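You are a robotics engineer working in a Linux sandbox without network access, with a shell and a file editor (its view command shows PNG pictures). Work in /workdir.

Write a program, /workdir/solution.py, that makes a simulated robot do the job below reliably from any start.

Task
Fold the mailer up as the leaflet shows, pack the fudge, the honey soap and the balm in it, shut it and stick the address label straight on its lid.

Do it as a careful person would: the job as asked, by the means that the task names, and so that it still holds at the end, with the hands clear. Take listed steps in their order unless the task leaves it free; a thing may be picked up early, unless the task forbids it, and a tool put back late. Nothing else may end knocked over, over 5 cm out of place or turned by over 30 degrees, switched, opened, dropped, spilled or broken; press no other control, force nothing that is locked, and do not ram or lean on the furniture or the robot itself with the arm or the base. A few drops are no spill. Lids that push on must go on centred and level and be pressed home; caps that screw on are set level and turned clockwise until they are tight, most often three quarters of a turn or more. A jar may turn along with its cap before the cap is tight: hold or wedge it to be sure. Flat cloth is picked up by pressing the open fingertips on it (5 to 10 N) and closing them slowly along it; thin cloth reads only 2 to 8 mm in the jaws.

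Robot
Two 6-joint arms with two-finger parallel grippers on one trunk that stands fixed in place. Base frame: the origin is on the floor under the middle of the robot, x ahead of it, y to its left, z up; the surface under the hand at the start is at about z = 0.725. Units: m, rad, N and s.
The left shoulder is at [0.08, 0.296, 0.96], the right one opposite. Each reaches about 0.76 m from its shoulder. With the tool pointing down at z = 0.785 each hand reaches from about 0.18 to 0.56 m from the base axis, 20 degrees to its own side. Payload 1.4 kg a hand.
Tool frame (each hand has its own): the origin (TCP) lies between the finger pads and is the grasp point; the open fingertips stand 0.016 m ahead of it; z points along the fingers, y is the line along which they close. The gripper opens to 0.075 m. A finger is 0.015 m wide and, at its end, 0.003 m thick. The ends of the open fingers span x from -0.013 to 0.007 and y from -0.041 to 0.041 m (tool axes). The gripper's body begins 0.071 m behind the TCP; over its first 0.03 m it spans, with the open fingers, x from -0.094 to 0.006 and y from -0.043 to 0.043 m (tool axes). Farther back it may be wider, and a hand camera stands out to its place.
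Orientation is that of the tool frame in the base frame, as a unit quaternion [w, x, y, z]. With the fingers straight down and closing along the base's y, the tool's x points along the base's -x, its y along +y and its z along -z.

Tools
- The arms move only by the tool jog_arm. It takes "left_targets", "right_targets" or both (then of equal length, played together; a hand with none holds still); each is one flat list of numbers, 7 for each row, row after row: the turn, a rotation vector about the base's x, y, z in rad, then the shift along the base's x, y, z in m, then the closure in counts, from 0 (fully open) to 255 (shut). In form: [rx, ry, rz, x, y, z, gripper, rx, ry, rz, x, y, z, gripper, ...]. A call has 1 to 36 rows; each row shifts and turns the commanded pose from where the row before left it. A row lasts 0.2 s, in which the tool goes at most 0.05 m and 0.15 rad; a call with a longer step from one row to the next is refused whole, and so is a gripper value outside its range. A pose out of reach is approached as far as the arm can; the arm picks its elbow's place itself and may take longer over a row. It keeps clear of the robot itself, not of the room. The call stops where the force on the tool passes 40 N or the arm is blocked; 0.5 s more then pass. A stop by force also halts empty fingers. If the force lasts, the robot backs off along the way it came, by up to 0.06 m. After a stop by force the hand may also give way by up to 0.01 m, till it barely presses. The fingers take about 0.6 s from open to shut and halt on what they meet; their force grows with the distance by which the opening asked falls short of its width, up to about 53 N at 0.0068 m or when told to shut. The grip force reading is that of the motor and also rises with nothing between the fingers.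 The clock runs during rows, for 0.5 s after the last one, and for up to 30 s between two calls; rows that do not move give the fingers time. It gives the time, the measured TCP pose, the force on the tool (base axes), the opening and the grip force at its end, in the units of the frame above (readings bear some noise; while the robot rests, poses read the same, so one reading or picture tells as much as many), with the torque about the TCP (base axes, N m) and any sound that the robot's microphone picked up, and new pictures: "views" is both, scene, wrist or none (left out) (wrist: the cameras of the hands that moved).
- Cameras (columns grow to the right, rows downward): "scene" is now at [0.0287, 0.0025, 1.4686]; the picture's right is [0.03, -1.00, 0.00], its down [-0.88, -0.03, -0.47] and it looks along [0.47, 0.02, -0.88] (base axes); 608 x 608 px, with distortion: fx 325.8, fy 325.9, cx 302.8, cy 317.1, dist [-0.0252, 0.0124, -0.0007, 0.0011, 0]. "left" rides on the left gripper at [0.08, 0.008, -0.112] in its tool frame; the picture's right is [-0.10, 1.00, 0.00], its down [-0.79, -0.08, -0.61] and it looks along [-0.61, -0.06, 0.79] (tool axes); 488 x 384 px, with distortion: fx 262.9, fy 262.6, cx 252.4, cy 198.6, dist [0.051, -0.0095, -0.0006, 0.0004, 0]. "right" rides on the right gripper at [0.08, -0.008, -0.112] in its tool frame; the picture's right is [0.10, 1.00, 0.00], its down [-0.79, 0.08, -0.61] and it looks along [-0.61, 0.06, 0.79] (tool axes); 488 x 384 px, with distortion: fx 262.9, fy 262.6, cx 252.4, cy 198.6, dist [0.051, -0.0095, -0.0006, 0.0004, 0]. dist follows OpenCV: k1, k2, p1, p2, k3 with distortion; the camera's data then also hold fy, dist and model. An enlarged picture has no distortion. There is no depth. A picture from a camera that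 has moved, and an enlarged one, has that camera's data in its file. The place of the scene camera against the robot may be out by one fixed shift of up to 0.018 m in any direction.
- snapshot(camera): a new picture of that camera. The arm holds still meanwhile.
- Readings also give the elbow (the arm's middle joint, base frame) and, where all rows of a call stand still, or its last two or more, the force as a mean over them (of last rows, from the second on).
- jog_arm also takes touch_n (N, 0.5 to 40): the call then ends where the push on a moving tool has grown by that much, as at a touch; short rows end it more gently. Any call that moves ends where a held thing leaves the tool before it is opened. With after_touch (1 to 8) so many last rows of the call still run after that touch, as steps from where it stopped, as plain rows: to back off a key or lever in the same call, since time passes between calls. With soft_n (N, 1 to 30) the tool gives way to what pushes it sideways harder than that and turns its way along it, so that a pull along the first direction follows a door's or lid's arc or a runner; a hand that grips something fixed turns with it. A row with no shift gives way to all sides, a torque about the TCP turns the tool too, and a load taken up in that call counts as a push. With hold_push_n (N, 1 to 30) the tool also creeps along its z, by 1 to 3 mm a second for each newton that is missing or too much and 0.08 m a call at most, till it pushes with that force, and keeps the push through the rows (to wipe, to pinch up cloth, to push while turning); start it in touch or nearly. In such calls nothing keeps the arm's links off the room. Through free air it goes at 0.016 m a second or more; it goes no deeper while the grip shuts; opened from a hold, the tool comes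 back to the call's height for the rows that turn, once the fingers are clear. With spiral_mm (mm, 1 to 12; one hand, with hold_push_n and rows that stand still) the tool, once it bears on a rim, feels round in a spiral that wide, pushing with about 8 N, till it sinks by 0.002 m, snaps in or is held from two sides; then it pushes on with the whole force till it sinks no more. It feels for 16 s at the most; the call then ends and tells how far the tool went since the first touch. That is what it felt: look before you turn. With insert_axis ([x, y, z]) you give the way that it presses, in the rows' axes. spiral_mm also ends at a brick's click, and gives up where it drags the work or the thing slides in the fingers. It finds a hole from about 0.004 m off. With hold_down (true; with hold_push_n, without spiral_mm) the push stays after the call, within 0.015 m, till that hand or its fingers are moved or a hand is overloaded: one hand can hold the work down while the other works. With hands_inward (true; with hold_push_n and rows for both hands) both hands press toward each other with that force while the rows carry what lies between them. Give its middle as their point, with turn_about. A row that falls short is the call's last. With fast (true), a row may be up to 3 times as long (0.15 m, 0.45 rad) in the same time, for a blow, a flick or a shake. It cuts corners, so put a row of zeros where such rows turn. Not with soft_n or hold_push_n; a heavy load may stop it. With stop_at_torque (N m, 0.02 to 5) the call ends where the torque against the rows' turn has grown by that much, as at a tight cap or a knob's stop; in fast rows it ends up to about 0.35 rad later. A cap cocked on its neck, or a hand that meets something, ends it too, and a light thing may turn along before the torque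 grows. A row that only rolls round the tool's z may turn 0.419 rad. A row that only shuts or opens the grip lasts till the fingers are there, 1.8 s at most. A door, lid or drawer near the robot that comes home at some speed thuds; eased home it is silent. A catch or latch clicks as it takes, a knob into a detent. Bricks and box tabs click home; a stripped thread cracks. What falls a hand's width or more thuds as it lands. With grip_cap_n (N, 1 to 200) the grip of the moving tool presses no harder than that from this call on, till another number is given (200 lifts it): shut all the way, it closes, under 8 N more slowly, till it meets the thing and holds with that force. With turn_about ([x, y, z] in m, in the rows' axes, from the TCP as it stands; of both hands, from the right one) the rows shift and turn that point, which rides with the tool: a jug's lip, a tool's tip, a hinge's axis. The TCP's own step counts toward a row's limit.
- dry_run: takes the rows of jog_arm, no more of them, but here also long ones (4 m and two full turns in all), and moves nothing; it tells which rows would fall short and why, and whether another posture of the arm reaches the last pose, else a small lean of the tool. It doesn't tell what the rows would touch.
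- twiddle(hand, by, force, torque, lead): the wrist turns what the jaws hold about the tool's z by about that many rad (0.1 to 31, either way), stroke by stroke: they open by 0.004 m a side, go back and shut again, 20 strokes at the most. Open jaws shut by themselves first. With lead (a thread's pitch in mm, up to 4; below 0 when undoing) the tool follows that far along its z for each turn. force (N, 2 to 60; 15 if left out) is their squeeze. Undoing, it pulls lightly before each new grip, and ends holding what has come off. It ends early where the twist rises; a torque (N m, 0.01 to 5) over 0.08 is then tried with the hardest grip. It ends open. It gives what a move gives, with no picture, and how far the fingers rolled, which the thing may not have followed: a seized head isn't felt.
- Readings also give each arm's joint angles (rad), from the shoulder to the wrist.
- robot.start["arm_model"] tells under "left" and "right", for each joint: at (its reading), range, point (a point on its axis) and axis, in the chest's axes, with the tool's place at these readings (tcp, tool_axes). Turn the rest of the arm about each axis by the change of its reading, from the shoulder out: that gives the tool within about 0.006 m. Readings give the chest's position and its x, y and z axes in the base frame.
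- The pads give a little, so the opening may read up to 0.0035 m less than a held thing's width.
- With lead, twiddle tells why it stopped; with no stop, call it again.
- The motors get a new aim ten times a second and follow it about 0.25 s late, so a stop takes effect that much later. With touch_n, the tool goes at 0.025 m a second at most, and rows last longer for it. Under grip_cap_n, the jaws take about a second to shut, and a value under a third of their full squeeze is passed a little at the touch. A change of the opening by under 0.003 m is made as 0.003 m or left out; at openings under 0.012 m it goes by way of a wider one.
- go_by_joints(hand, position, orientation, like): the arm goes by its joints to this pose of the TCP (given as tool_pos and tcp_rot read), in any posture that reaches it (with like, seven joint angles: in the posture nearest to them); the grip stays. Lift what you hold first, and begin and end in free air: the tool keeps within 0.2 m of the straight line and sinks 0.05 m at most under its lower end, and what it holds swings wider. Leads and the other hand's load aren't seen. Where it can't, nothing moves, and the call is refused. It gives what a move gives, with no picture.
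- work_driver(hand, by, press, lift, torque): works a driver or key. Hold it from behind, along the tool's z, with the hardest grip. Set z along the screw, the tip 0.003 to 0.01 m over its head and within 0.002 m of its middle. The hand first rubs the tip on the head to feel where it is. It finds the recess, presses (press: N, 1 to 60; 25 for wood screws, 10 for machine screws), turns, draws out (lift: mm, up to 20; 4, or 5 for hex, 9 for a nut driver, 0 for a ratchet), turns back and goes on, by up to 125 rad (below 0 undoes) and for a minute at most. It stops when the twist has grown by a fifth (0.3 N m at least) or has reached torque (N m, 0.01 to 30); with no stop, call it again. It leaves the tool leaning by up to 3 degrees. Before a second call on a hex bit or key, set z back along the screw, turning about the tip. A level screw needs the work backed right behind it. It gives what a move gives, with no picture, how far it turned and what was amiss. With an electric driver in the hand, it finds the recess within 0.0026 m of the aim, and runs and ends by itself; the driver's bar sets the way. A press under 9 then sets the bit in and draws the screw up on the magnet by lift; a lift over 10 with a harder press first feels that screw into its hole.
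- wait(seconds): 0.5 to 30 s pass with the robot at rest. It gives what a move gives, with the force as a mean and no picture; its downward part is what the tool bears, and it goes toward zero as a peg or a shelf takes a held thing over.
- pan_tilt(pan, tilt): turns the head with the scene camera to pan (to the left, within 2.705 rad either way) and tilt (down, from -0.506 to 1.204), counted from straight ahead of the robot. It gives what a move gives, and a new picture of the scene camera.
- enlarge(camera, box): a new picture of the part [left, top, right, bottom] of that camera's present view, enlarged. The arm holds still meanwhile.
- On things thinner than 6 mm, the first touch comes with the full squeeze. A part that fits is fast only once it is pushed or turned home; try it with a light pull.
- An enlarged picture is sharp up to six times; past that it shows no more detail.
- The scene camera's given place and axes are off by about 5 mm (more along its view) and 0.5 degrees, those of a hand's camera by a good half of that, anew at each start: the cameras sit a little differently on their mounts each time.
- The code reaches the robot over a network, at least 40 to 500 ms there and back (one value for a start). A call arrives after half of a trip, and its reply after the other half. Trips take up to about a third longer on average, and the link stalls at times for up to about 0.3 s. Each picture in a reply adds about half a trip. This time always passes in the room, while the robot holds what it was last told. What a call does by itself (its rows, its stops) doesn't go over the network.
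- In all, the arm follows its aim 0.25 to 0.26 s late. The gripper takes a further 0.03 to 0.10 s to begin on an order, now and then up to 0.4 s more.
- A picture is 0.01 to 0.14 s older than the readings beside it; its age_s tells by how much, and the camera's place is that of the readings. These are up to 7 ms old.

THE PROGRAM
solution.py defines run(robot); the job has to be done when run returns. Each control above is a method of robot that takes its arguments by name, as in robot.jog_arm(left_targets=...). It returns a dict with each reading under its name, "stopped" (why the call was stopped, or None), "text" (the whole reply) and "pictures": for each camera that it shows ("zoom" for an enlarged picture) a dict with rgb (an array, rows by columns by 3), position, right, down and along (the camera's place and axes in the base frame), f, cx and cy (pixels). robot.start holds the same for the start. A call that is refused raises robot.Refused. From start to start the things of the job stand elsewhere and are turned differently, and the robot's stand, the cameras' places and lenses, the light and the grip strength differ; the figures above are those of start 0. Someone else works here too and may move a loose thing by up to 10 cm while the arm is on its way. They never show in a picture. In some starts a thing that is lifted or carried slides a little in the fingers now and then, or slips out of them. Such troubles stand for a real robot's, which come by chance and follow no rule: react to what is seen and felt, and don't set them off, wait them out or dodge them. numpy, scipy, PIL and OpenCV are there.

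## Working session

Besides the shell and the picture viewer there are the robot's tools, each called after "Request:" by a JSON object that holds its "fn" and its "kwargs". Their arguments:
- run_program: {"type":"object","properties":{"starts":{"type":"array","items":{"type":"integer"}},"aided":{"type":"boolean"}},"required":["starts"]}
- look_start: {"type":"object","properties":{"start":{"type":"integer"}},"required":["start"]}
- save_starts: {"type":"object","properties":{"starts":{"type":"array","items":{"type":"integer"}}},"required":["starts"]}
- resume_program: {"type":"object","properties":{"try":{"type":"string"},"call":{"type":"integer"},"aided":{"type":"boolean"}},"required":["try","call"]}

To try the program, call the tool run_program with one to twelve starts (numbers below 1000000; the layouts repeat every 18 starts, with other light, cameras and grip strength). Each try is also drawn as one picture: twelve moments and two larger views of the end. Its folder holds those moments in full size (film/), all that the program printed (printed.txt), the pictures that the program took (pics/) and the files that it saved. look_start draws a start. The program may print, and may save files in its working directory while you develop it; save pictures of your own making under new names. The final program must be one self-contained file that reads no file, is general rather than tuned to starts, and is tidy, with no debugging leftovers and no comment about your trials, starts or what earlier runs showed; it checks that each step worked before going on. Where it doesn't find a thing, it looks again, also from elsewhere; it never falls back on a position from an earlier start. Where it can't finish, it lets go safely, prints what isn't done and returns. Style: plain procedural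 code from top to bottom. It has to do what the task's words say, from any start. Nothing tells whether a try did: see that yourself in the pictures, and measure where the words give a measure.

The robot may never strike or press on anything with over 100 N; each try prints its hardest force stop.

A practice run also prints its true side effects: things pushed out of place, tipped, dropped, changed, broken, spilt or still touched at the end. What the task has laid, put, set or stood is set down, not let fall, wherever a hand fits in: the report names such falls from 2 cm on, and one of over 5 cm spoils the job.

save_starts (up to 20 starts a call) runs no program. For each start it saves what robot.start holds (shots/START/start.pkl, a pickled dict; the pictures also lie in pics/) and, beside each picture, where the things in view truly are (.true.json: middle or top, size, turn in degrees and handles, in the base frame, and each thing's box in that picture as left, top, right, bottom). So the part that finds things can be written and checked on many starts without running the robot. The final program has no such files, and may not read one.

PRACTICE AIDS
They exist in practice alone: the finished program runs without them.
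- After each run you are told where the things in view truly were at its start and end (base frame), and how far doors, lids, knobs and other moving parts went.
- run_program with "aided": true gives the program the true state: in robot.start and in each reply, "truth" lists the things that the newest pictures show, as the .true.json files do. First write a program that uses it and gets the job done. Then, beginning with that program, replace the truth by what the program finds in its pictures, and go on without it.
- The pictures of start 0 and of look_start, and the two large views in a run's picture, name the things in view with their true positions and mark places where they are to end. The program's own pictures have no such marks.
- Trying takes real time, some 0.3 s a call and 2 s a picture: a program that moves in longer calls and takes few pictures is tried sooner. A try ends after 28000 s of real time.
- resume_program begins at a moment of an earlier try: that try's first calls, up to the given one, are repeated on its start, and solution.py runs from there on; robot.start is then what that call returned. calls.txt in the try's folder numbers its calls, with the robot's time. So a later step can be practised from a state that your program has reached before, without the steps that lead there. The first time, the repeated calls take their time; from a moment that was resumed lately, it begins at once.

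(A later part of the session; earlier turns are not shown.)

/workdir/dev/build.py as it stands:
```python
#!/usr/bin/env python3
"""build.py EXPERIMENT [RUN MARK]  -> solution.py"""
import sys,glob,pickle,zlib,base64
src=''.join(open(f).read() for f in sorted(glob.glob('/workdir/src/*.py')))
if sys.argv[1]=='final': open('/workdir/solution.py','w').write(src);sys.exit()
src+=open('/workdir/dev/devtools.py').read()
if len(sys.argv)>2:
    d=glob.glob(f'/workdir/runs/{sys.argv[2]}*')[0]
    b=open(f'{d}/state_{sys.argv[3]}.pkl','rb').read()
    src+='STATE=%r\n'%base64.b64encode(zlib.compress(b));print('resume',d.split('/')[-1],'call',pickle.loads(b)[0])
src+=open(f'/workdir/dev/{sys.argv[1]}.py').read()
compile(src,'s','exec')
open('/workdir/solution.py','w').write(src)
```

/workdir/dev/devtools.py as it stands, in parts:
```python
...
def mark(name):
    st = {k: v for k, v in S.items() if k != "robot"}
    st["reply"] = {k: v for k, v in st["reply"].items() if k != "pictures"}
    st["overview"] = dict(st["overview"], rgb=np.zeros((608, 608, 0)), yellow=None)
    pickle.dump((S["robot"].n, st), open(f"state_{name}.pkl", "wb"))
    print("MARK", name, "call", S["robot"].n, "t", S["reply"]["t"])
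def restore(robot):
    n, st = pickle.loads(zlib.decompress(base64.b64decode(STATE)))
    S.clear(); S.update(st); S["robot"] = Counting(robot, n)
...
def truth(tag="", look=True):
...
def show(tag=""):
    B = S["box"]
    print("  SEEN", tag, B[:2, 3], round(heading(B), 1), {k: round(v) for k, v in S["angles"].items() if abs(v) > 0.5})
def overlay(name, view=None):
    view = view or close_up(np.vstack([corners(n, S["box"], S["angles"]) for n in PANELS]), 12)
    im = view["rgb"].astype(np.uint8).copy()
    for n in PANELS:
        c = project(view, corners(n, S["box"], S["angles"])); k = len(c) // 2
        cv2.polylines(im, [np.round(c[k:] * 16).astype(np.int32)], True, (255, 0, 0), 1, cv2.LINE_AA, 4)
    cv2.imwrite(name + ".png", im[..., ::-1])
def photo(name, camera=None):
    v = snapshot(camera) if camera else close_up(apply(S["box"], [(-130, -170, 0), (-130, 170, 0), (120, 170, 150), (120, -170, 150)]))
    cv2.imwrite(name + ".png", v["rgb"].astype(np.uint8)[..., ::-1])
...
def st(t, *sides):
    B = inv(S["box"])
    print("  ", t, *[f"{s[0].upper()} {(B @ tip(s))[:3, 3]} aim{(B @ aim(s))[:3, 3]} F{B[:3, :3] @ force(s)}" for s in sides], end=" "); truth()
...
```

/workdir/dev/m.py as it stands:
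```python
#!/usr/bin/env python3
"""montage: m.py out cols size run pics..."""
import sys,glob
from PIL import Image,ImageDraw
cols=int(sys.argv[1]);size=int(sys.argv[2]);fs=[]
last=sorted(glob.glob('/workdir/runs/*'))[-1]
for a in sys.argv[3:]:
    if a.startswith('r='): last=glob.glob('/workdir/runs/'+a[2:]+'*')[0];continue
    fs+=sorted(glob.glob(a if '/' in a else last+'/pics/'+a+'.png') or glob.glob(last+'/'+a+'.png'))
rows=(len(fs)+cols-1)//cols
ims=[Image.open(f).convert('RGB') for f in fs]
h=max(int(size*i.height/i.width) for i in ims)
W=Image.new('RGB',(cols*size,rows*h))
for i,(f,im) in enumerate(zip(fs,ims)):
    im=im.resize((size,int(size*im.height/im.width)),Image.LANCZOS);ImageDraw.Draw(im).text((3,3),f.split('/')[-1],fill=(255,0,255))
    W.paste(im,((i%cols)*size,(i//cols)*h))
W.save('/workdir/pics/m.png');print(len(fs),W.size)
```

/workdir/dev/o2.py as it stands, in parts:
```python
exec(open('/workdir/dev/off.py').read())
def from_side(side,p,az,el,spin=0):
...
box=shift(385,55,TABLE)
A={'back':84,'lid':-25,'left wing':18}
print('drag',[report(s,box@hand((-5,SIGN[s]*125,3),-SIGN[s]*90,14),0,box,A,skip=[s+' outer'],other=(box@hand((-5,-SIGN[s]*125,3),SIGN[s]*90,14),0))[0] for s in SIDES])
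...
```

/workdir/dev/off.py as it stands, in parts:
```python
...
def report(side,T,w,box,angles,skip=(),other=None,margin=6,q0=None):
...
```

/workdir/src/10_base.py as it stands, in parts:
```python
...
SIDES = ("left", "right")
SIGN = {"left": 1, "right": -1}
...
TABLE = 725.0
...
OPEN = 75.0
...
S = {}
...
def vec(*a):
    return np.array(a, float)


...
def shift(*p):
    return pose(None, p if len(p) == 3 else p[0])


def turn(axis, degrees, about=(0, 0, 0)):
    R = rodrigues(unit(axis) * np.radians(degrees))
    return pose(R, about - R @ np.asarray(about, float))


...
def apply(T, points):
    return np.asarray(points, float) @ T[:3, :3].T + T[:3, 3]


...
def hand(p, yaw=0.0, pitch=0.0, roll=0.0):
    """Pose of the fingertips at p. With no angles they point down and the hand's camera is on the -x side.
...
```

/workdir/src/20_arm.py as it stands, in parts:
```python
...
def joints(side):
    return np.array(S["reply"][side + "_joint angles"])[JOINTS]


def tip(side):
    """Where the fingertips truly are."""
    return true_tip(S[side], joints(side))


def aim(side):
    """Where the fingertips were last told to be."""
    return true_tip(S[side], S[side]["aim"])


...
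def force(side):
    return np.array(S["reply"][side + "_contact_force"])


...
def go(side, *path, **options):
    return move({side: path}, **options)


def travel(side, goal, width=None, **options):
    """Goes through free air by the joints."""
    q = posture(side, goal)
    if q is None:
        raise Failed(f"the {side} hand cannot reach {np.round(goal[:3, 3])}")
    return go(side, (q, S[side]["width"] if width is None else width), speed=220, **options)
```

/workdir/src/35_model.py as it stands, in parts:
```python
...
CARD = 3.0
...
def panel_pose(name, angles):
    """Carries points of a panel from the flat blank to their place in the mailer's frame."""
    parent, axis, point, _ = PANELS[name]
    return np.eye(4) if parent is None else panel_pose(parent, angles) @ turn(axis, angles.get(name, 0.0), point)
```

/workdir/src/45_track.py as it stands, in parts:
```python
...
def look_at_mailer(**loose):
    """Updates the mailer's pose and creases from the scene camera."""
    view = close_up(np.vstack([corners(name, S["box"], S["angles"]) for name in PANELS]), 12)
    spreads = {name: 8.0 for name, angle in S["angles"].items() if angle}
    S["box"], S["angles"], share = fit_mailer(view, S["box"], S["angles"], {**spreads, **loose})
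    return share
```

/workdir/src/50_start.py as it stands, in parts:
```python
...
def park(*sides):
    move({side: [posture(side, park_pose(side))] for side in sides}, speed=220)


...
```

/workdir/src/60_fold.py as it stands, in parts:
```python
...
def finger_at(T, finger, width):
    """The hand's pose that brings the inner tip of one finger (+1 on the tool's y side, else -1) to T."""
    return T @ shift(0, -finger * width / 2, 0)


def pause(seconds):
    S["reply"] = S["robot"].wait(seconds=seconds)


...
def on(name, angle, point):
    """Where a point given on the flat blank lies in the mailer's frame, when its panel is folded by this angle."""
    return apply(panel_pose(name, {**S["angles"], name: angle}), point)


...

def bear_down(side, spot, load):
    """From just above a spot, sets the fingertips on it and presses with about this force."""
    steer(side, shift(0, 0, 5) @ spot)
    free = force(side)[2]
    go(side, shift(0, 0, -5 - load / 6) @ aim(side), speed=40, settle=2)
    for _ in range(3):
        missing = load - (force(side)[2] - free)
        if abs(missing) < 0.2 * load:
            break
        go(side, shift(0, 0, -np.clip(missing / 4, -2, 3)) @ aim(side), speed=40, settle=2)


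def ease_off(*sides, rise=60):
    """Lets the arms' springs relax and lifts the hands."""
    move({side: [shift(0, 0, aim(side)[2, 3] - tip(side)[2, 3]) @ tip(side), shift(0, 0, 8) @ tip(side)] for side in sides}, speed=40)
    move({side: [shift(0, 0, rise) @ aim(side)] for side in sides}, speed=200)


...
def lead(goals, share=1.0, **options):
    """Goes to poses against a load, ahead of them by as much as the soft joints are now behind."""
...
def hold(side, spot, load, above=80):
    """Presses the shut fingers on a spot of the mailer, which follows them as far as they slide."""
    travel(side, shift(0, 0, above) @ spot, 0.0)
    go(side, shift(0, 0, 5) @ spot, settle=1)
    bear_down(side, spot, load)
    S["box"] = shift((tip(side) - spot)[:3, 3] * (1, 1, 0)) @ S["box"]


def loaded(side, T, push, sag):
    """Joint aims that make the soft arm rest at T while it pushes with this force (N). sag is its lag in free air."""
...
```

```bash
cd /workdir; cat > dev/o3.py <<'EOF'
exec(open('/workdir/dev/off.py').read())
A={'back':78,'lid':-27,'left wing':18}
for bx,by in((385,50),(400,25)):
  B=shift(bx,by,TABLE);S['box']=B;S['angles']=A
  print('box',bx,by)
  for rho in (0,8,12,16):
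    R=turn(Y,rho,(57,0,0));a,b=apply(R,on('lid',-27,[(119,20,3),(229,20,3)]))
    p=a+(b-a)*(128-a[0])/(b[0]-a[0])
    print(rho,p,np.linalg.norm(p-a),apply(R,(-118.7,0,0)),[report('left',B@hand(p+(0,0,1.5),yaw,pitch,0),0,B@R,A,skip=('lid',))[0] for yaw,pitch in((-30,25),(-45,30),(-60,35))])
  for lean in (30,35,40,45):
    T=finger_at(B@hand((-92,-40,4),90,5,-lean),1,OPEN);print(lean,T[:3,3],report('right',T,OPEN,B@turn(Y,12,(57,0,0)),A,other=(B@hand((20,30,3),-90,14,0),0))[0])
    T=finger_at(B@hand((-92,-40,4),90,5,-lean),-1,OPEN);print(lean,T[:3,3],report('right',T,OPEN,B@turn(Y,12,(57,0,0)),A,other=(B@hand((20,30,3),-90,14,0),0))[0])
EOF
python3 dev/o3.py
```

```text
box 385 50
0 [128.   20.  137.3] 94.858713680806 [-118.7    0.     0. ] ['j4:47', 'j4:55', 'j4:57']
8 [128.   20.  108.9] 69.67418482446091 [-117.     0.    24.5] ['j4:53', 'j4:60', 'j4:62']
12 [128.   20.   97.7] 60.12045810543312 [-114.9    0.    36.5] ['j4:55', 'j4:62', 'j4:65']
16 [128.   20.   87.8] 52.01299065367516 [-111.9    0.    48.4] ['j4:57', 'j4:64', 'j4:66']
30 [325.5   8.4 747.7] j3:63, fB-front -1, other 14 fA/plate
30 [260.5  11.6 710.3] j3:58, fA-front -1, fB-table -35, motor-robot -24, wrist-robot -27, fore-robot -1, other 82 fA/plate
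35 [323.7   8.1 750.4] j5:59, fB-front -0, other 20 fA/plate
35 [262.3  11.9 707.6] j5:56, fA-front -1, fB-table -41, motor-robot -13, wrist-robot -38, fore-robot -12, other 88 fA/plate
40 [321.7   7.9 753. ] j5:54, motor-robot 7, other 26 fA/plate
40 [264.3  12.1 705. ] j5:51, fA-front -1, fB-table -46, plate-table -2, motor-robot -1, wrist-robot -38, fore-robot -25, other 94 fA/plate
45 [319.5   7.7 755.4] j5:48, motor-robot -7, wrist-robot -1, fore-robot 14, other 31 fA/plate
45 [266.5  12.3 702.6] j5:45, fA-front -1, fB-table -51, plate-table -13, motor-robot 12, wrist-robot -38, fore-robot -38, other 98 fA/plate
box 400 25
0 [128.   20.  137.3] 94.858713680806 [-118.7    0.     0. ] ['j4:42', 'j4:51', 'j4:54']
8 [128.   20.  108.9] 69.67418482446091 [-117.     0.    24.5] ['j4:48', 'j4:56', 'j4:60']
12 [128.   20.   97.7] 60.12045810543312 [-114.9    0.    36.5] ['j4:50', 'j4:58', 'j4:62']
16 [128.   20.   87.8] 52.01299065367516 [-111.9    0.    48.4] ['j4:52', 'j4:60', 'j4:63']
30 [340.5 -16.6 747.7] j3:58, fB-front -1, other 14 fA/plate
30 [275.5 -13.4 710.3] j3:52, fA-front -1, fB-table -35, motor-robot -12, wrist-robot -13, fore-robot 0, other 82 fA/plate
35 [338.7 -16.9 750.4] j3:55, fB-front -0, other 20 fA/plate
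35 [277.3 -13.1 707.6] j3:51, fA-front -1, fB-table -41, motor-robot -12, wrist-robot -28, fore-robot -13, other 88 fA/plate
40 [336.7 -17.1 753. ] j3:53, other 26 fA/plate
40 [279.3 -12.9 705. ] j3:51, fA-front -1, fB-table -46, plate-table -2, motor-robot -1, wrist-robot -38, fore-robot -26, other 94 fA/plate
45 [334.5 -17.3 755.4] j5:50, motor-robot 8, wrist-robot 12, other 31 fA/plate
45 [281.5 -12.7 702.6] j5:47, fA-front -1, fB-table -51, plate-table -13, motor-robot 12, wrist-robot -38, fore-robot -40, other 98 fA/plate
```

```bash
cd /workdir; cat > dev/x7.py <<'EOF'
def rock(side, angle):
    def spot(rho):
        a, b = apply(turn(Y, rho, (57, 0, 0)) @ panel_pose("lid", S["angles"]), [(119, SIGN[side] * 20, 4.5), (229, SIGN[side] * 20, 4.5)])
        return S["box"] @ hand(a + (b - a) * (126 - a[0]) / (b[0] - a[0]), -SIGN[side] * 45, 30)
    travel(side, shift(-30, 0, 30) @ spot(0), 0.0)
    go(side, spot(-2), settle=1); st("above", side)
    for rho in (4, 8, 12, angle):
        lead({side: spot(rho)}, speed=50, settle=1); st(rho, side)
def run(robot):
    restore(robot)
    s, o = "right", "left"
    B = S["box"]
    low = lambda p, lean: finger_at(B @ hand(p, 90, 5, -lean), 1, OPEN)
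    travel(s, low((-135, -40, 70), 20), OPEN)
    rock(o, 16); photo("a")
    go(s, low((-130, -40, 8), 25), low((-95, -40, 6), 32), speed=80, settle=1); st("under", s); photo("b")
    go(o, shift(-30, 0, 60) @ aim(o), speed=60, settle=1); st("released", s); photo("c")
    mark("under")
    H = B @ hand((20, 30, CARD), -90, 14, 0)
    travel(o, shift(0, 0, 100) @ H, 0.0)
    go(o, shift(0, 0, 20) @ H, settle=1); st("holder above", s, o)
    go(o, shift(0, 0, 5) @ H, speed=50, settle=1); st("holder 5", s, o)
    bear_down(o, H, 22); st("holder down", s, o); photo("d")
    mark("held")
EOF
python3 dev/build.py x7 039 far
```

```text
resume 039_start0 call 184
```

Request:
{"fn": "resume_program", "kwargs": {"try": "039_start0", "call": 184, "aided": true}}

```text
start 0: the program ran to its end; ended at 311 s after 32 calls; force stops 0; side effects: gift is still touched; gift front is still touched; picture: runs/044_start0/film.png
truly, at the start (base frame, m): mailer middle [0.406, -0.031, 0.726], turned -90.0 degrees; fudge middle [0.55, 0.192, 0.734], turned 158.0 degrees; mailer inside top [0.41, -0.031, 0.728], turned -90.0 degrees; honey soap middle [0.38, 0.367, 0.734], turned -55.0 degrees; balm middle [0.502, 0.295, 0.734], turned 175.0 degrees; address label middle [0.464, -0.336, 0.8], turned -123.0 degrees; mailer left inner wall middle [0.405, 0.164, 0.726], turned to 0.0 degrees (shut 90.0, open 0.0); mailer left wall top middle [0.405, 0.129, 0.726], turned to 0.0 degrees (shut 90.0, open 0.0); mailer left outer wall middle [0.406, 0.094, 0.726], turned to -0.0 degrees (shut 90.0, open 0.0); label feeder middle [0.498, -0.358, 0.762], turned -123.0 degrees; mailer left front ear middle [0.319, 0.084, 0.726], turned to -0.0 degrees (shut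 90.0, open 0.0); mailer left back ear middle [0.492, 0.085, 0.726], turned to 0.0 degrees (shut 90.0, open 0.0); mailer left lid wing middle [0.58, 0.075, 0.726], turned to 0.0 degrees (shut 90.0, open 0.0); mailer front wall middle [0.318, -0.031, 0.726], turned to 0.0 degrees (shut 90.0, open 0.0); mailer right inner wall middle [0.406, -0.225, 0.726], turned to 0.0 degrees (shut 90.0, open 0.0); mailer back wall middle [0.494, -0.03, 0.726], turned to -0.0 degrees (shut 90.0, open 0.0)
truly, at the end (base frame, m): mailer middle [0.393, 0.022, 0.726], turned -86.0 degrees; fudge middle [0.441, 0.343, 0.734], turned -106.0 degrees; mailer inside top [0.397, 0.022, 0.728], turned -86.0 degrees; honey soap middle [0.379, 0.367, 0.734], turned -55.0 degrees; balm middle [0.501, 0.289, 0.734], turned 175.0 degrees; address label middle [0.464, -0.336, 0.8], turned -123.0 degrees; mailer front wall middle [0.306, 0.016, 0.732], turned to 10.4 degrees (shut 90.0, open 0.0); mailer back wall middle [0.461, 0.026, 0.756], turned to 69.1 degrees (shut 90.0, open 0.0); mailer right front ear middle [0.315, -0.099, 0.732], turned to 0.0 degrees (shut 90.0, open 0.0); mailer left outer wall middle [0.385, 0.146, 0.727], turned to 0.8 degrees (shut 90.0, open 0.0); mailer left back ear middle [0.457, 0.14, 0.753], turned to -9.8 degrees (shut 90.0, open 0.0); mailer left wall top middle [0.383, 0.181, 0.727], turned to 0.8 degrees (shut 90.0, open 0.0); mailer left front ear middle [0.3, 0.131, 0.732], turned to 0.1 degrees (shut 90.0, open 0.0); mailer right outer wall middle [0.401, -0.103, 0.727], turned to 0.0 degrees (shut 90.0, open 0.0); mailer lid middle [0.513, 0.029, 0.822], turned to -26.8 degrees (shut 90.0, open 0.0); mailer left lid wing middle [0.501, 0.133, 0.828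], turned to 17.6 degrees (shut 90.0, open 0.0)
truly, parts that move: mailer left inner wall turns from 90 (shut) to 0 (open) degrees: 0 at the start, 0 to 0 on the way, -0 at the end; mailer left wall top turns from 90 (shut) to 0 (open) degrees: 0 at the start, 0 to 0.9 on the way, 0.8 at the end; mailer left outer wall turns from 90 (shut) to 0 (open) degrees: -0 at the start, -0 to 0.8 on the way, 0.8 at the end; mailer left front ear turns from 90 (shut) to 0 (open) degrees: -0 at the start, -0 to 0.1 on the way, 0.1 at the end; mailer left back ear turns from 90 (shut) to 0 (open) degrees: 0 at the start, -9.8 to 0 on the way, -9.8 at the end; mailer left lid wing turns from 90 (shut) to 0 (open) degrees: 0 at the start, 0 to 17.7 on the way, 17.6 at the end; mailer front wall turns from 90 (shut) to 0 (open) degrees: 0 at the start, 0 to 11.3 on the way, 10.4 at the end; mailer right inner wall turns from 90 (shut) to 0 (open) degrees: 0 at the start, 0 to 0 on the way, -0 at the end
   above L [128.1  26.2 146.4] aim[126.   20.  147.3] F[-5.7  2.6  0. ] T 188  box[378, 26, 727],-88,0 B=78 Lbe=-10 Lw=18 L=-26 T=-1
   4 L [126.7  21.2 125.3] aim[123.9  13.8 123.8] F[0.5 0.9 1.9] T 190  box[378, 26, 726],-88,0 B=74 Lbe=-10 Lw=18 L=-26 T=-1
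   8 L [126.6  19.1 108.4] aim[123.3  12.6 108.4] F[ 1.5 -1.   1.3] T 192  box[378, 26, 729],-88,2 B=71 Lbe=-10 Lw=18 L=-26 Rbe=-13 T=-1
   12 L [126.1  19.5  99.9] aim[122.8  13.5  98.7] F[-1.3  0.9  1.5] T 194  box[379, 26, 730],-88,4 B=70 Lbe=-10 Lw=18 L=-27 Rbe=-12 T=-1
   16 L [125.9  19.4  89. ] aim[122.7  14.   87.8] F[-0.4  0.6  1.4] T 196  box[379, 26, 734],-88,7 B=69 Lbe=-10 Lw=18 L=-27 Rbe=-12 T=-1
   under R [-63.8 -41.4  22.5] aim[-63.2 -41.7  25.8] F[-0.3  0.8  0.7] T 199  box[391, 27, 734],-87,7 B=69 Lbe=-10 Lw=18 L=-27 T=-1
   released R [-63.8 -41.4  22.5] aim[-63.2 -41.7  25.8] F[-0.8 -0.2  0.9] T 202  box[391, 27, 733],-87,7 B=69 Lw=18 L=-27 T=-1
MARK under call 203 t 297.8
   holder above R [-63.6 -41.   22.6] aim[-63.2 -41.7  25.8] F[-0.8  1.3  0. ] L [23.4 37.6 23.7] aim[20. 30. 23.] F[-1.1  0.1  1.5] T 206  box[392, 27, 733],-87,7 B=69 Lbe=-10 Lw=18 Lt=1 L=-27
   holder 5 R [-63.6 -41.   22.6] aim[-63.2 -41.7  25.8] F[-1.1  0.   0.4] L [22.9 36.7  9.1] aim[20. 30.  8.] F[1.2 1.7 4.9] T 208  box[392, 27, 732],-87,6 B=69 F=3 Lbe=-10 Lw=18 Lt=1 L=-27
   holder down R [-66.1 -44.2  21.3] aim[-63.2 -41.7  25.8] F[-1.4 -1.5 -0.8] L [21.3 29.9  1.2] aim[14.9 18.8 -7.8] F[-3.8  4.3 24.1] T 215  box[393, 22, 726],-86,0 B=69 F=10 Lbe=-10 Lw=18 Lo=1 Lt=1 L=-27
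MARK held call 216 t 310.5
```

```bash
cd /workdir; python3 - <<'EOF'
s=open('dev/x7.py').read()
s=s[:s.index('def run')]+'''def run(robot):
    restore(robot)
    s, o = "right", "left"
    S["box"] = S["box"] @ shift(14, -4, 0) @ turn(Z, 2)
    B = S["box"]
    low = lambda p, lean: finger_at(B @ hand(p, 90, 5, -lean), 1, OPEN)
    for th in (20, 32, 45, 58, 70):
        p = on("front", th, (-118.7, -40, 0)) + 16 * vec(np.sin(np.radians(32)), 0, -np.cos(np.radians(32)))
        lead({s: low((p[0], p[1], max(p[2], 5)), 32)}); st(th, s)
    pause(2); photo("a")
    go(s, low(on("front", 30, (-118.7, -40, 0)) + (-5, 0, -10), 25), shift(-15, 0, 60) @ aim(s), speed=80); st("out", s)
    def at(th):
        lean = np.interp(th, (20, 70, 150), (22, 30, 48))
        face = np.radians(lean - 8)
        p = on("front", th, (-118.7, -40, 0)) + 15 * vec(np.sin(face), 0, -np.cos(face)) - 4.5 * X if th < 70 else on("front", th, (-103.5, -40, -3))
        return B @ hand((p[0], p[1], max(p[2], 5)), 90, 10, -lean)
    go(s, (shift(-22, 0, 70) @ at(30), 0.0), shift(-22, 0, 0) @ at(30), speed=80, settle=1); st("down", s)
    for th in (40, 55, 72, 88, 102, 115, 127, 137, 145, 150, 152):
        lead({s: at(th)}); st(th, s)
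    pause(6); st("held", s, o); photo("f")
    go(s, at(120), at(90), at(72), shift(-15, 0, 80) @ at(72), speed=80); st("free", s)
    ease_off(o); park(*SIDES)
    S["angles"].update(front=85, back=70)
    print(look_at_mailer()); show(); truth(); overlay("ov"); mark("front")
'''
open('dev/x7.py','w').write(s)
EOF
python3 dev/build.py x7 044 held
```

```text
resume 044_start0 call 216
```

Request:
{"fn": "resume_program", "kwargs": {"try": "044_start0", "call": 216, "aided": true}}

```text
start 0: the program ran to its end; ended at 356 s after 49 calls; force stops 0; side effects: none; picture: runs/045_start0/film.png
truly, at the start (base frame, m): mailer middle [0.406, -0.031, 0.726], turned -90.0 degrees; fudge middle [0.55, 0.192, 0.734], turned 158.0 degrees; mailer inside top [0.41, -0.031, 0.728], turned -90.0 degrees; honey soap middle [0.38, 0.367, 0.734], turned -55.0 degrees; balm middle [0.502, 0.295, 0.734], turned 175.0 degrees; address label middle [0.464, -0.336, 0.8], turned -123.0 degrees; mailer left inner wall middle [0.405, 0.164, 0.726], turned to 0.0 degrees (shut 90.0, open 0.0); mailer left wall top middle [0.405, 0.129, 0.726], turned to 0.0 degrees (shut 90.0, open 0.0); mailer left outer wall middle [0.406, 0.094, 0.726], turned to -0.0 degrees (shut 90.0, open 0.0); label feeder middle [0.498, -0.358, 0.762], turned -123.0 degrees; mailer left front ear middle [0.319, 0.084, 0.726], turned to -0.0 degrees (shut 90.0, open 0.0); mailer left back ear middle [0.492, 0.085, 0.726], turned to 0.0 degrees (shut 90.0, open 0.0); mailer left lid wing middle [0.58, 0.075, 0.726], turned to 0.0 degrees (shut 90.0, open 0.0); mailer front wall middle [0.318, -0.031, 0.726], turned to 0.0 degrees (shut 90.0, open 0.0); mailer right inner wall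 middle [0.406, -0.225, 0.726], turned to 0.0 degrees (shut 90.0, open 0.0); mailer back wall middle [0.494, -0.03, 0.726], turned to -0.0 degrees (shut 90.0, open 0.0)
truly, at the end (base frame, m): mailer middle [0.399, 0.018, 0.726], turned -83.0 degrees; fudge middle [0.441, 0.343, 0.734], turned -106.0 degrees; mailer inside top [0.403, 0.019, 0.728], turned -83.0 degrees; honey soap middle [0.379, 0.367, 0.734], turned -55.0 degrees; balm middle [0.501, 0.289, 0.734], turned 175.0 degrees; address label middle [0.464, -0.336, 0.8], turned -123.0 degrees; label feeder middle [0.498, -0.358, 0.762], turned -123.0 degrees; mailer left inner wall middle [0.375, 0.211, 0.727], turned to -0.0 degrees (shut 90.0, open 0.0); mailer left wall top middle [0.38, 0.177, 0.727], turned to 0.8 degrees (shut 90.0, open 0.0); mailer right inner wall middle [0.423, -0.174, 0.727], turned to -0.0 degrees (shut 90.0, open 0.0); mailer left lid wing middle [0.499, 0.136, 0.829], turned to 17.6 degrees (shut 90.0, open 0.0); mailer left front ear middle [0.3, 0.122, 0.734], turned to 0.1 degrees (shut 90.0, open 0.0); mailer left outer wall middle [0.384, 0.142, 0.727], turned to 0.0 degrees (shut 90.0, open 0.0); mailer left back ear middle [0.456, 0.141, 0.753], turned to -9.9 degrees (shut 90.0, open 0.0)
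truly, parts that move: mailer left inner wall turns from 90 (shut) to 0 (open) degrees: 0 at the start, 0 to 0 on the way, -0 at the end; mailer left wall top turns from 90 (shut) to 0 (open) degrees: 0 at the start, 0 to 0.9 on the way, 0.8 at the end; mailer left outer wall turns from 90 (shut) to 0 (open) degrees: -0 at the start, -0 to 0.8 on the way, 0 at the end; mailer left front ear turns from 90 (shut) to 0 (open) degrees: -0 at the start, -0 to 0.1 on the way, 0.1 at the end; mailer left back ear turns from 90 (shut) to 0 (open) degrees: 0 at the start, -9.9 to 0 on the way, -9.9 at the end; mailer left lid wing turns from 90 (shut) to 0 (open) degrees: 0 at the start, 0 to 17.7 on the way, 17.6 at the end; mailer front wall turns from 90 (shut) to 0 (open) degrees: 0 at the start, 0 to 33.5 on the way, 15 at the end; mailer right inner wall turns from 90 (shut) to 0 (open) degrees: 0 at the start, 0 to 0 on the way, -0 at the end
7 rad)
   70 R [-64.3 -45.4  48. ] aim[-64.3 -45.4  48. ] F[-4.3 -0.6 -4.4] T 226  box[399, 19, 726],-83,0 B=70 F=33 Lbe=-10 Lw=18 Lt=1 L=-26
   [SHORT] 229 right row 7 (row 7: the arm would meet the other arm; short by 0.014 m and 0.017 rad)
   out R [-68.5 -40.4 103.3] aim[-68.5 -40.4 103.3] F[ 2.2  2.7 -1.3] T 230  box[399, 19, 726],-83,0 B=70 F=15 Lbe=-10 Lw=18 Lt=1 L=-26
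   down R [-131.4  -39.7   18.1] aim[-133.5  -38.6   16.9] F[-0.9 -1.4  0.9] T 232  box[399, 19, 726],-83,0 B=70 F=15 Lbe=-10 Lw=18 Lt=1 L=-26
   40 R [-105.4  -37.8   26.5] aim[-107.3  -38.7   24.7] F[-2.2 -2.9  0.6] T 234  box[399, 19, 726],-83,0 B=70 F=15 Lbe=-10 Lw=18 Lt=1 L=-26
   55 R [-94.5 -39.6  35.4] aim[-94.7 -40.8  35.6] F[ 1.5  3.3 -2.1] T 236  box[399, 19, 726],-83,0 B=70 F=15 Lbe=-10 Lw=18 Lt=1 L=-26
   72 R [-77.7 -41.5  44.2] aim[-75.5 -41.2  45. ] F[ 1.   1.1 -1.8] T 238  box[399, 19, 726],-83,0 B=70 F=15 Lbe=-10 Lw=18 Lt=1 L=-26
   88 R [-60.7 -39.5  50.2] aim[-60.4 -39.9  49.2] F[-1.6 -1.7 -0.3] T 240  box[399, 19, 726],-83,0 B=70 F=15 Lbe=-10 Lw=18 Lt=1 L=-26
   102 R [-51.  -39.4  48.6] aim[-50.9 -40.4  47.4] F[-0.3  1.2  1.7] T 242  box[399, 19, 726],-83,0 B=70 F=15 Lbe=-10 Lw=18 Lt=1 L=-26
   115 R [-39.6 -40.3  45.8] aim[-40.7 -41.   44.8] F[-0.9  0.3  2.9] T 244  box[399, 19, 726],-83,0 B=70 F=15 Lbe=-10 Lw=18 Lt=1 L=-26
   127 R [-32.  -39.4  41.4] aim[-32.9 -40.7  40.7] F[-0.7 -0.9  2.1] T 246  box[399, 19, 726],-83,0 B=70 F=15 Lbe=-10 Lt=1 L=-26
   137 R [-25.4 -41.5  36.2] aim[-26.1 -41.2  36.2] F[-1.9 -1.7  2.2] T 248  box[399, 19, 726],-83,0 B=70 F=15 Lbe=-10 Lt=1 L=-26
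   145 R [-20.7 -39.6  31.9] aim[-21.2 -39.7  32.1] F[-2.3 -1.9  2. ] T 250  box[399, 19, 726],-83,0 B=70 F=15 Lbe=-10 Lt=1 Rbe=-10
   150 R [-17.7 -40.   30.5] aim[-18.6 -40.1  29.2] F[ 0.3 -0.2  1.5] T 252  box[399, 18, 726],-83,0 B=70 F=15 Lbe=-10 Lt=1 Rbe=-10
   152 R [-17.3 -40.4  26.2] aim[-18.  -40.1  26.2] F[-1.2 -1.4  2. ] T 254  box[399, 18, 726],-83,0 B=70 F=15 Lbe=-10 Lt=1 Rbe=-10
   held R [-17.  -39.9  26.3] aim[-18.  -40.1  26.2] F[-1.2 -0.7  0.7] L [12.1 30.7  1.9] aim[ 1.7 22.7 -7.8] F[-0.3  2.6 23.3] T 256  box[399, 18, 726],-83,0 B=70 F=15 Lbe=-10 Lt=1 Rbe=-10
   free R [-88.4 -39.3 124.1] aim[-90.3 -39.  124.8] F[-0.1 -1.4 -1.3] T 259  box[399, 18, 726],-83,0 B=70 F=15 Lbe=-10 Lw=18 Lt=1 L=-26
0.618348623853211
  SEEN  [420.9  17. ] 7.0 {'left wing': 19, 'back': 71, 'lid': -28, 'front': 85}
T 264  box[399, 18, 726],-83,0 Lbe=-10 Lw=18 Lt=1
MARK front call 265 t 355.3
```

```bash
cd /workdir; head -14 runs/045_start0/printed.txt | cut -c1-250; python3 dev/m.py 3 500 r=044 a b d r=045 a f
```

```text
   20 R [-78.2 -38.8  23.3] aim[-72.3 -39.5  32.2] F[ 0.5  3.7 -3.7] T 218  box[395, 21, 726],-85,0 B=69 F=11 Lbe=-10 Lw=18 Lt=1 L=-27
   32 R [-73.  -41.4  37.4] aim[-64.1 -42.8  48.5] F[-1.7  0.  -6.3] T 220  box[396, 20, 726],-85,0 B=70 F=23 Lbe=-10 Lw=18 Lt=1 L=-26
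   45 R [-64.1 -45.2  48. ] aim[-52.7 -43.6  62. ] F[-4.2 -0.6 -3.5] T 222  box[399, 19, 726],-83,0 B=70 F=33 Lbe=-10 Lw=18 Lt=1 L=-26
   [SHORT] 223 right row 1 (row 1: the arm would meet the other arm; short by 0.009 m and 0.017 rad)
   58 R [-64.1 -45.2  48. ] aim[-64.1 -45.2  48. ] F[-2.8 -1.4 -3. ] T 224  box[399, 19, 726],-83,0 B=70 F=33 Lbe=-10 Lw=18 Lt=1 L=-26
   [SHORT] 225 right row 1 (row 1: the arm would meet the other arm; short by 0.016 m and 0.017 rad)
   70 R [-64.3 -45.4  48. ] aim[-64.3 -45.4  48. ] F[-4.3 -0.6 -4.4] T 226  box[399, 19, 726],-83,0 B=70 F=33 Lbe=-10 Lw=18 Lt=1 L=-26
   [SHORT] 229 right row 7 (row 7: the arm would meet the other arm; short by 0.014 m and 0.017 rad)
   out R [-68.5 -40.4 103.3] aim[-68.5 -40.4 103.3] F[ 2.2  2.7 -1.3] T 230  box[399, 19, 726],-83,0 B=70 F=15 Lbe=-10 Lw=18 Lt=1 L=-26
   down R [-131.4  -39.7   18.1] aim[-133.5  -38.6   16.9] F[-0.9 -1.4  0.9] T 232  box[399, 19, 726],-83,0 B=70 F=15 Lbe=-10 Lw=18 Lt=1 L=-26
   40 R [-105.4  -37.8   26.5] aim[-107.3  -38.7   24.7] F[-2.2 -2.9  0.6] T 234  box[399, 19, 726],-83,0 B=70 F=15 Lbe=-10 Lw=18 Lt=1 L=-26
   55 R [-94.5 -39.6  35.4] aim[-94.7 -40.8  35.6] F[ 1.5  3.3 -2.1] T 236  box[399, 19, 726],-83,0 B=70 F=15 Lbe=-10 Lw=18 Lt=1 L=-26
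   72 R [-77.7 -41.5  44.2] aim[-75.5 -41.2  45. ] F[ 1.   1.1 -1.8] T 238  box[399, 19, 726],-83,0 B=70 F=15 Lbe=-10 Lw=18 Lt=1 L=-26
   88 R [-60.7 -39.5  50.2] aim[-60.4 -39.9  49.2] F[-1.6 -1.7 -0.3] T 240  box[399, 19, 726],-83,0 B=70 F=15 Lbe=-10 Lw=18 Lt=1 L=-26
5 (1500, 1000)
```

View /workdir/pics/m.png

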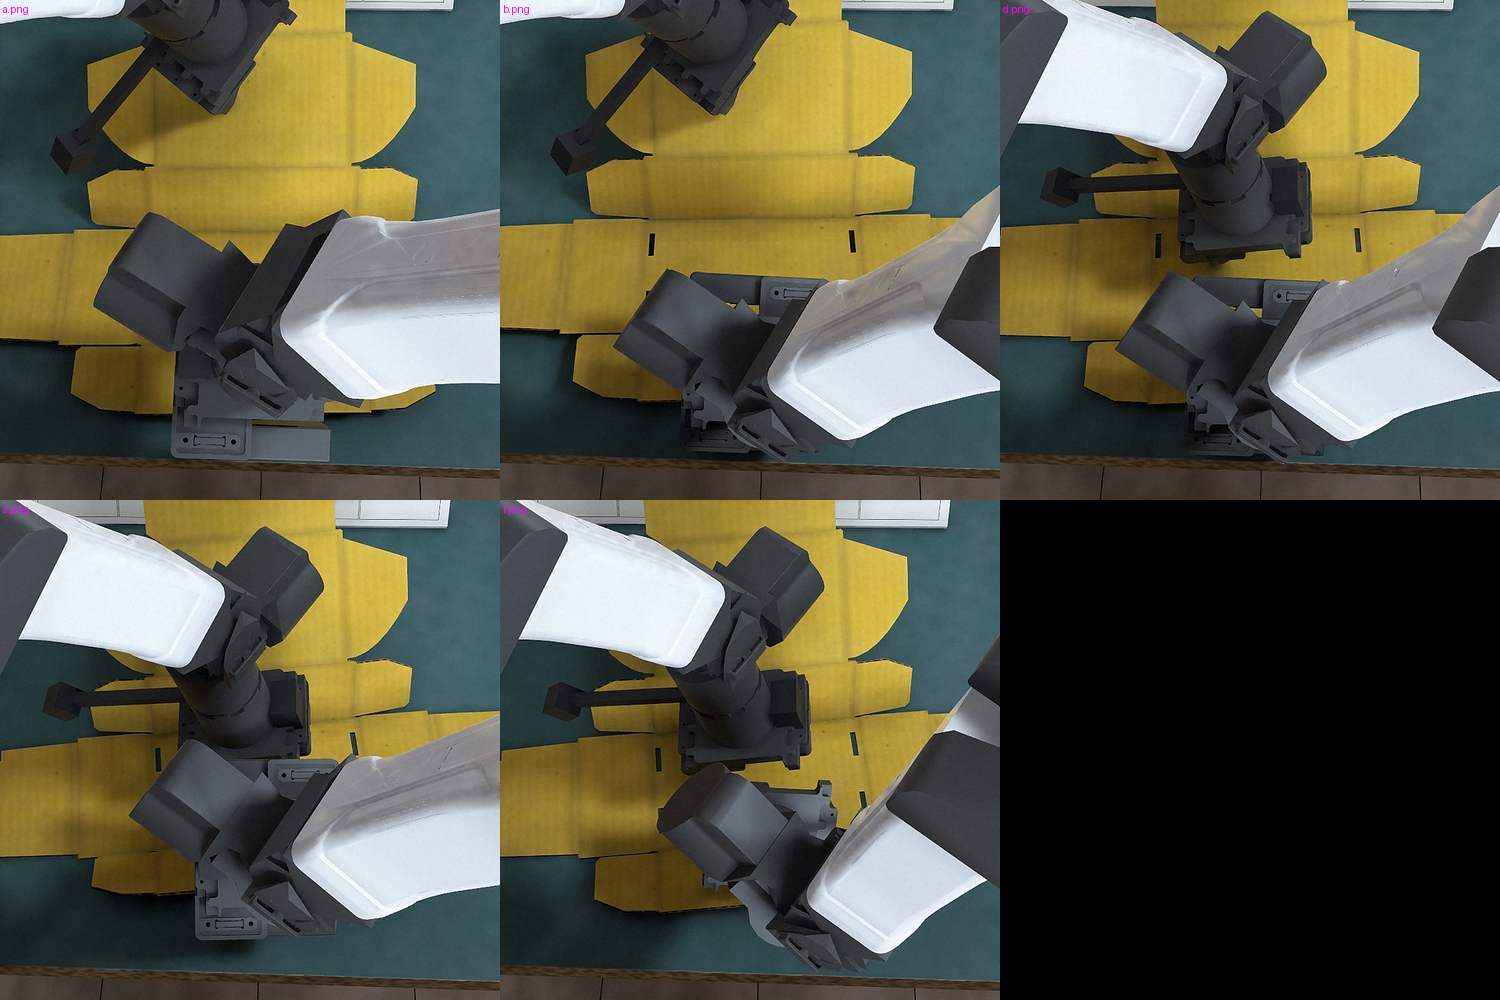

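```bash
cd /workdir; python3 - <<'EOF'
s=open('src/60_fold.py').read()
i=s.index('def bear_down'); j=s.index('def ease_off')
s=s[:i]+'''def bear_down(side, spot, load):
    """From just above a spot, sets the fingertips on it and presses straight down with about this force."""
    lead({side: shift(0, 0, 7) @ spot}, speed=40, settle=1)
    sag, free = S[side]["aim"] - joints(side), force(side)[2]
    go(side, loaded(side, spot, -0.5 * load * Z, sag), speed=40, settle=1)
    spot = shift(0, 0, tip(side)[2, 3] - spot[2, 3]) @ spot
    asked = 0.8 * load
    for _ in range(3):
        go(side, loaded(side, spot, -asked * Z, sag), speed=40, settle=2)
        missing = load - (force(side)[2] - free)
        print("     bear", asked, force(side), (tip(side) - spot)[:3, 3])
        if abs(missing) < 2 + 0.1 * load:
            break
        asked += np.clip(missing, -8, 8)


'''+s[j:]
s=s.replace("    go(side, shift(0, 0, 5) @ spot, settle=1)\n    bear_down(side, spot, load)","    go(side, shift(0, 0, 14) @ spot, settle=1)\n    bear_down(side, spot, load)")
open('src/60_fold.py','w').write(s)
s=open('dev/x7.py').read()
s=s[:s.index('def run')].replace("(4, 8, 12, angle)","(8, 16, 22, angle)")+'''def run(robot):
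    restore(robot)
    s, o = "right", "left"
    def pusher(p, lean):
        return S["box"] @ hand((p[0], -25, p[2]), 90, 10, -lean)
    travel(s, pusher((-140, 0, 60), 15), 0.0)
    rock(o, 27)
    go(s, pusher((-135, 0, 14), 20), pusher((-106, 0, 12), 27), speed=80, settle=1)
    bear_down(s, pusher((-104, 0, 0), 27), 5); st("under", s); photo("b")
    go(o, shift(-30, 0, 70) @ aim(o), speed=60, settle=1); st("released", s)
    H = S["box"] @ hand((10, -15, CARD), -90, 22, 0)
    travel(o, shift(0, 0, 100) @ H, 0.0)
    mark("under")
    go(o, shift(0, 0, 20) @ H, settle=1); st("holder above", s, o)
    bear_down(o, H, 25); st("holder down", s, o)
    print(look_at_mailer(front=25)); show(); overlay("ov0")
    mark("held")
    def at(th):
        lean = np.interp(th, (20, 70, 150), (27, 30, 48))
        face = np.radians(lean - 8)
        p = on("front", th, (-118.7, 0, 0)) + 18 * vec(np.sin(face), 0, -np.cos(face)) - 4.5 * X if th < 70 else on("front", th, (-103.5, 0, -3))
        return pusher((p[0], 0, max(p[2], 5)), lean)
    for th in (30, 42, 55, 72, 88, 102, 115, 127, 137, 145, 150, 152):
        lead({s: at(th)}); st(th, s)
    pause(6); st("held", s, o); photo("f")
    go(s, at(120), at(90), at(72), shift(-15, 0, 80) @ at(72), speed=80); st("free", s)
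    ease_off(o); park(*SIDES)
    S["angles"].update(front=85, back=70)
    print(look_at_mailer()); show(); truth(); overlay("ov"); mark("front")
'''
open('dev/x7.py','w').write(s)
EOF
python3 dev/build.py x7 039 far
cat > dev/p.sh <<'EOF'
#!/bin/bash
# print the last run's output, short
d=$(ls -d /workdir/runs/* | tail -1); grep -v "^truly" $d/printed.txt | cut -c1-${2:-210} | head -${1:-70}
EOF
chmod +x dev/p.sh
```

```text
resume 039_start0 call 184
```

Request:
{"fn": "resume_program", "kwargs": {"try": "039_start0", "call": 184, "aided": true}}

```text
start 0: the program ran to its end; ended at 350 s after 68 calls; force stops 3, the hardest at 46 N; side effects: none; picture: runs/046_start0/film.png
truly, at the start (base frame, m): mailer middle [0.406, -0.031, 0.726], turned -90.0 degrees; fudge middle [0.55, 0.192, 0.734], turned 158.0 degrees; mailer inside top [0.41, -0.031, 0.728], turned -90.0 degrees; honey soap middle [0.38, 0.367, 0.734], turned -55.0 degrees; balm middle [0.502, 0.295, 0.734], turned 175.0 degrees; address label middle [0.464, -0.336, 0.8], turned -123.0 degrees; mailer left inner wall middle [0.405, 0.164, 0.726], turned to 0.0 degrees (shut 90.0, open 0.0); mailer left wall top middle [0.405, 0.129, 0.726], turned to 0.0 degrees (shut 90.0, open 0.0); mailer left outer wall middle [0.406, 0.094, 0.726], turned to -0.0 degrees (shut 90.0, open 0.0); label feeder middle [0.498, -0.358, 0.762], turned -123.0 degrees; mailer left front ear middle [0.319, 0.084, 0.726], turned to -0.0 degrees (shut 90.0, open 0.0); mailer left back ear middle [0.492, 0.085, 0.726], turned to 0.0 degrees (shut 90.0, open 0.0); mailer left lid wing middle [0.58, 0.075, 0.726], turned to 0.0 degrees (shut 90.0, open 0.0); mailer front wall middle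 [0.318, -0.031, 0.726], turned to 0.0 degrees (shut 90.0, open 0.0); mailer right inner wall middle [0.406, -0.225, 0.726], turned to 0.0 degrees (shut 90.0, open 0.0); mailer back wall middle [0.494, -0.03, 0.726], turned to -0.0 degrees (shut 90.0, open 0.0)
truly, at the end (base frame, m): mailer middle [0.398, 0.015, 0.726], turned -86.0 degrees; fudge middle [0.441, 0.343, 0.734], turned -106.0 degrees; mailer inside top [0.402, 0.015, 0.728], turned -86.0 degrees; honey soap middle [0.379, 0.367, 0.734], turned -55.0 degrees; balm middle [0.501, 0.289, 0.734], turned 175.0 degrees; address label middle [0.464, -0.336, 0.8], turned -123.0 degrees; label feeder middle [0.498, -0.358, 0.762], turned -123.0 degrees; mailer left inner wall middle [0.385, 0.209, 0.727], turned to -0.0 degrees (shut 90.0, open 0.0); mailer left wall top middle [0.388, 0.175, 0.727], turned to 0.4 degrees (shut 90.0, open 0.0); mailer right inner wall middle [0.411, -0.178, 0.727], turned to -0.0 degrees (shut 90.0, open 0.0); mailer left front ear middle [0.33, 0.126, 0.756], turned to -1.0 degrees (shut 90.0, open 0.0); mailer left outer wall middle [0.39, 0.14, 0.727], turned to 0.1 degrees (shut 90.0, open 0.0); mailer right wall top middle [0.408, -0.144, 0.727], turned to 0.2 degrees (shut 90.0, open 0.0); mailer left lid wing middle [0.502, 0.126, 0.83], turned to 17.5 degrees (shut 90.0, open 0.0); mailer right front ear middle [0.344, -0.103, 0.756], turned to -1.0 degrees (shut 90.0, open 0.0)
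truly, parts that move: mailer left inner wall turns from 90 (shut) to 0 (open) degrees: 0 at the start, 0 to 0 on the way, -0 at the end; mailer left wall top turns from 90 (shut) to 0 (open) degrees: 0 at the start, 0 to 0.9 on the way, 0.4 at the end; mailer left outer wall turns from 90 (shut) to 0 (open) degrees: -0 at the start, -0 to 0.8 on the way, 0.1 at the end; mailer left front ear turns from 90 (shut) to 0 (open) degrees: -0 at the start, -8.2 to 0.1 on the way, -1 at the end; mailer left back ear turns from 90 (shut) to 0 (open) degrees: 0 at the start, -9.9 to 0 on the way, -9.9 at the end; mailer left lid wing turns from 90 (shut) to 0 (open) degrees: 0 at the start, 0 to 17.7 on the way, 17.5 at the end; mailer front wall turns from 90 (shut) to 0 (open) degrees: 0 at the start, 0 to 138.9 on the way, 82 at the end; mailer right inner wall turns from 90 (shut) to 0 (open) degrees: 0 at the start, 0 to 0 on the way, -0 at the end
 [-101.9  -24.7    1.2] aim[-110.7  -28.8   -5.2] F[-0.9  1.4  0.5] L [ 18.  -17.4   3.4] aim[ 18.  -17.4   3.4] F[-0.8  2.5 19.1] T 215  box[389, 18, 726],-89,0 B=69 F=19 Lbe=-10 L=-27 Rbe=-10
0.48084291187739464
  SEEN  [410.7  17.4] 1.1 {'left wing': 19, 'back': 70, 'lid': -29, 'front': 20}
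MARK held call 217 t 317.1
   30 R [-113.7  -20.9   10.7] aim[-118.4  -29.     8. ] F[-0.5  4.4 -5.1] T 219  box[390, 18, 726],-88,0 B=69 F=22 Lbe=-10 L=-27 Rbe=-10
   42 R [-109.1  -25.8   21. ] aim[-106.7  -32.9   22.2] F[-3.1  0.6 -5.8] T 221  box[391, 17, 726],-87,0 B=69 F=28 Lbe=-10 L=-26 Rbe=-10
   55 R [-98.2 -29.5  31.2] aim[-89.3 -32.2  36. ] F[-5.5 -0.1 -2.4] T 223  box[395, 15, 726],-86,0 B=70 F=40 Lbe=-10 Lo=1 L=-26 Rbe=-10
   72 R [-71.4 -28.4  47.7] aim[-66.7 -28.4  49.9] F[-2.   0.8 -2. ] T 225  box[398, 15, 726],-86,0 B=71 F=67 Lbe=-10 L=-26 Rbe=-10
   88 R [-60.3 -27.5  51. ] aim[-57.9 -25.2  50.8] F[-4.  -3.5  0.2] T 227  box[398, 15, 726],-86,0 B=71 F=78 Lbe=-10 L=-26 Rbe=-10
   102 R [-50.3 -24.4  49.2] aim[-48.8 -22.9  48.4] F[-2.7 -0.3  1.4] T 229  box[398, 15, 726],-86,0 B=71 F=89 Lbe=-10 L=-26 Rbe=-10
   115 R [-38.8 -21.   46.3] aim[-39.1 -23.5  45.2] F[-5.8 -2.1  1.6] T 231  box[398, 15, 726],-86,0 B=71 F=103 Lbe=-10 L=-26 Rbe=-10
   127 R [-29.  -23.7  43.9] aim[-32.  -27.5  40.6] F[-5.1 -2.7  2.6] T 233  box[398, 15, 726],-86,0 B=71 F=115 Lbe=-10 L=-26 Rbe=-10
   137 R [-22.4 -23.2  40.3] aim[-28.1 -28.7  33.5] F[-2.9 -0.   3.9] T 235  box[398, 15, 726],-86,0 B=71 F=124 Lbe=-10 L=-26 Rbe=-10
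   145 R [-16.9 -23.   35.9] aim[-26.2 -30.5  25.4] F[-4.  -1.8  5. ] T 237  box[398, 15, 726],-86,0 B=71 F=134 Lbe=-10 L=-26 Rbe=-10
   150 R [-15.3 -23.6  32.7] aim[-27.3 -32.6  18.5] F[-4.3 -0.   7.5] T 239  box[398, 15, 726],-86,0 B=71 F=137 Lbe=-10 Lfe=-4 L=-26 Rbe=-10 Rfe=-4
   152 R [-14.1 -23.1  31.3] aim[-29.6 -34.4  13.6] F[-6.1 -1.   7. ] T 241  box[398, 15, 726],-86,0 B=71 F=138 Lbe=-10 Lfe=-7 L=-26 Rbe=-10 Rfe=-7
   held R [-14.1 -23.1  31.3] aim[-29.6 -34.4  13.6] F[-4.5  0.3  7.6] L [ 13.4 -13.3   3.2] aim[ 6.9 -9.6  3.4] F[ 1.2  1.4 14.8] T 243  box[398, 15, 726],-86,0 B=71 F=139 Lbe=-10 Lfe=-8 L=-26 Rbe=-10 Rfe=-8
   free R [-80.3 -20.7 128.3] aim[-90.3 -24.7 124.8] F[ 0.3  0.9 -1.8] T 246  box[398, 15, 726],-86,0 B=71 F=82 Lbe=-10 Lfe=-1 L=-26 Rbe=-10 Rfe=-1
0.7753623188405797
  SEEN  [419.1  13.8] 3.6 {'left wing': 19, 'back': 72, 'lid': -27, 'front': 83}
T 251  box[398, 15, 726],-86,0 Lfe=-1 Lw=18 Rfe=-1
MARK front call 252 t 348.5
```

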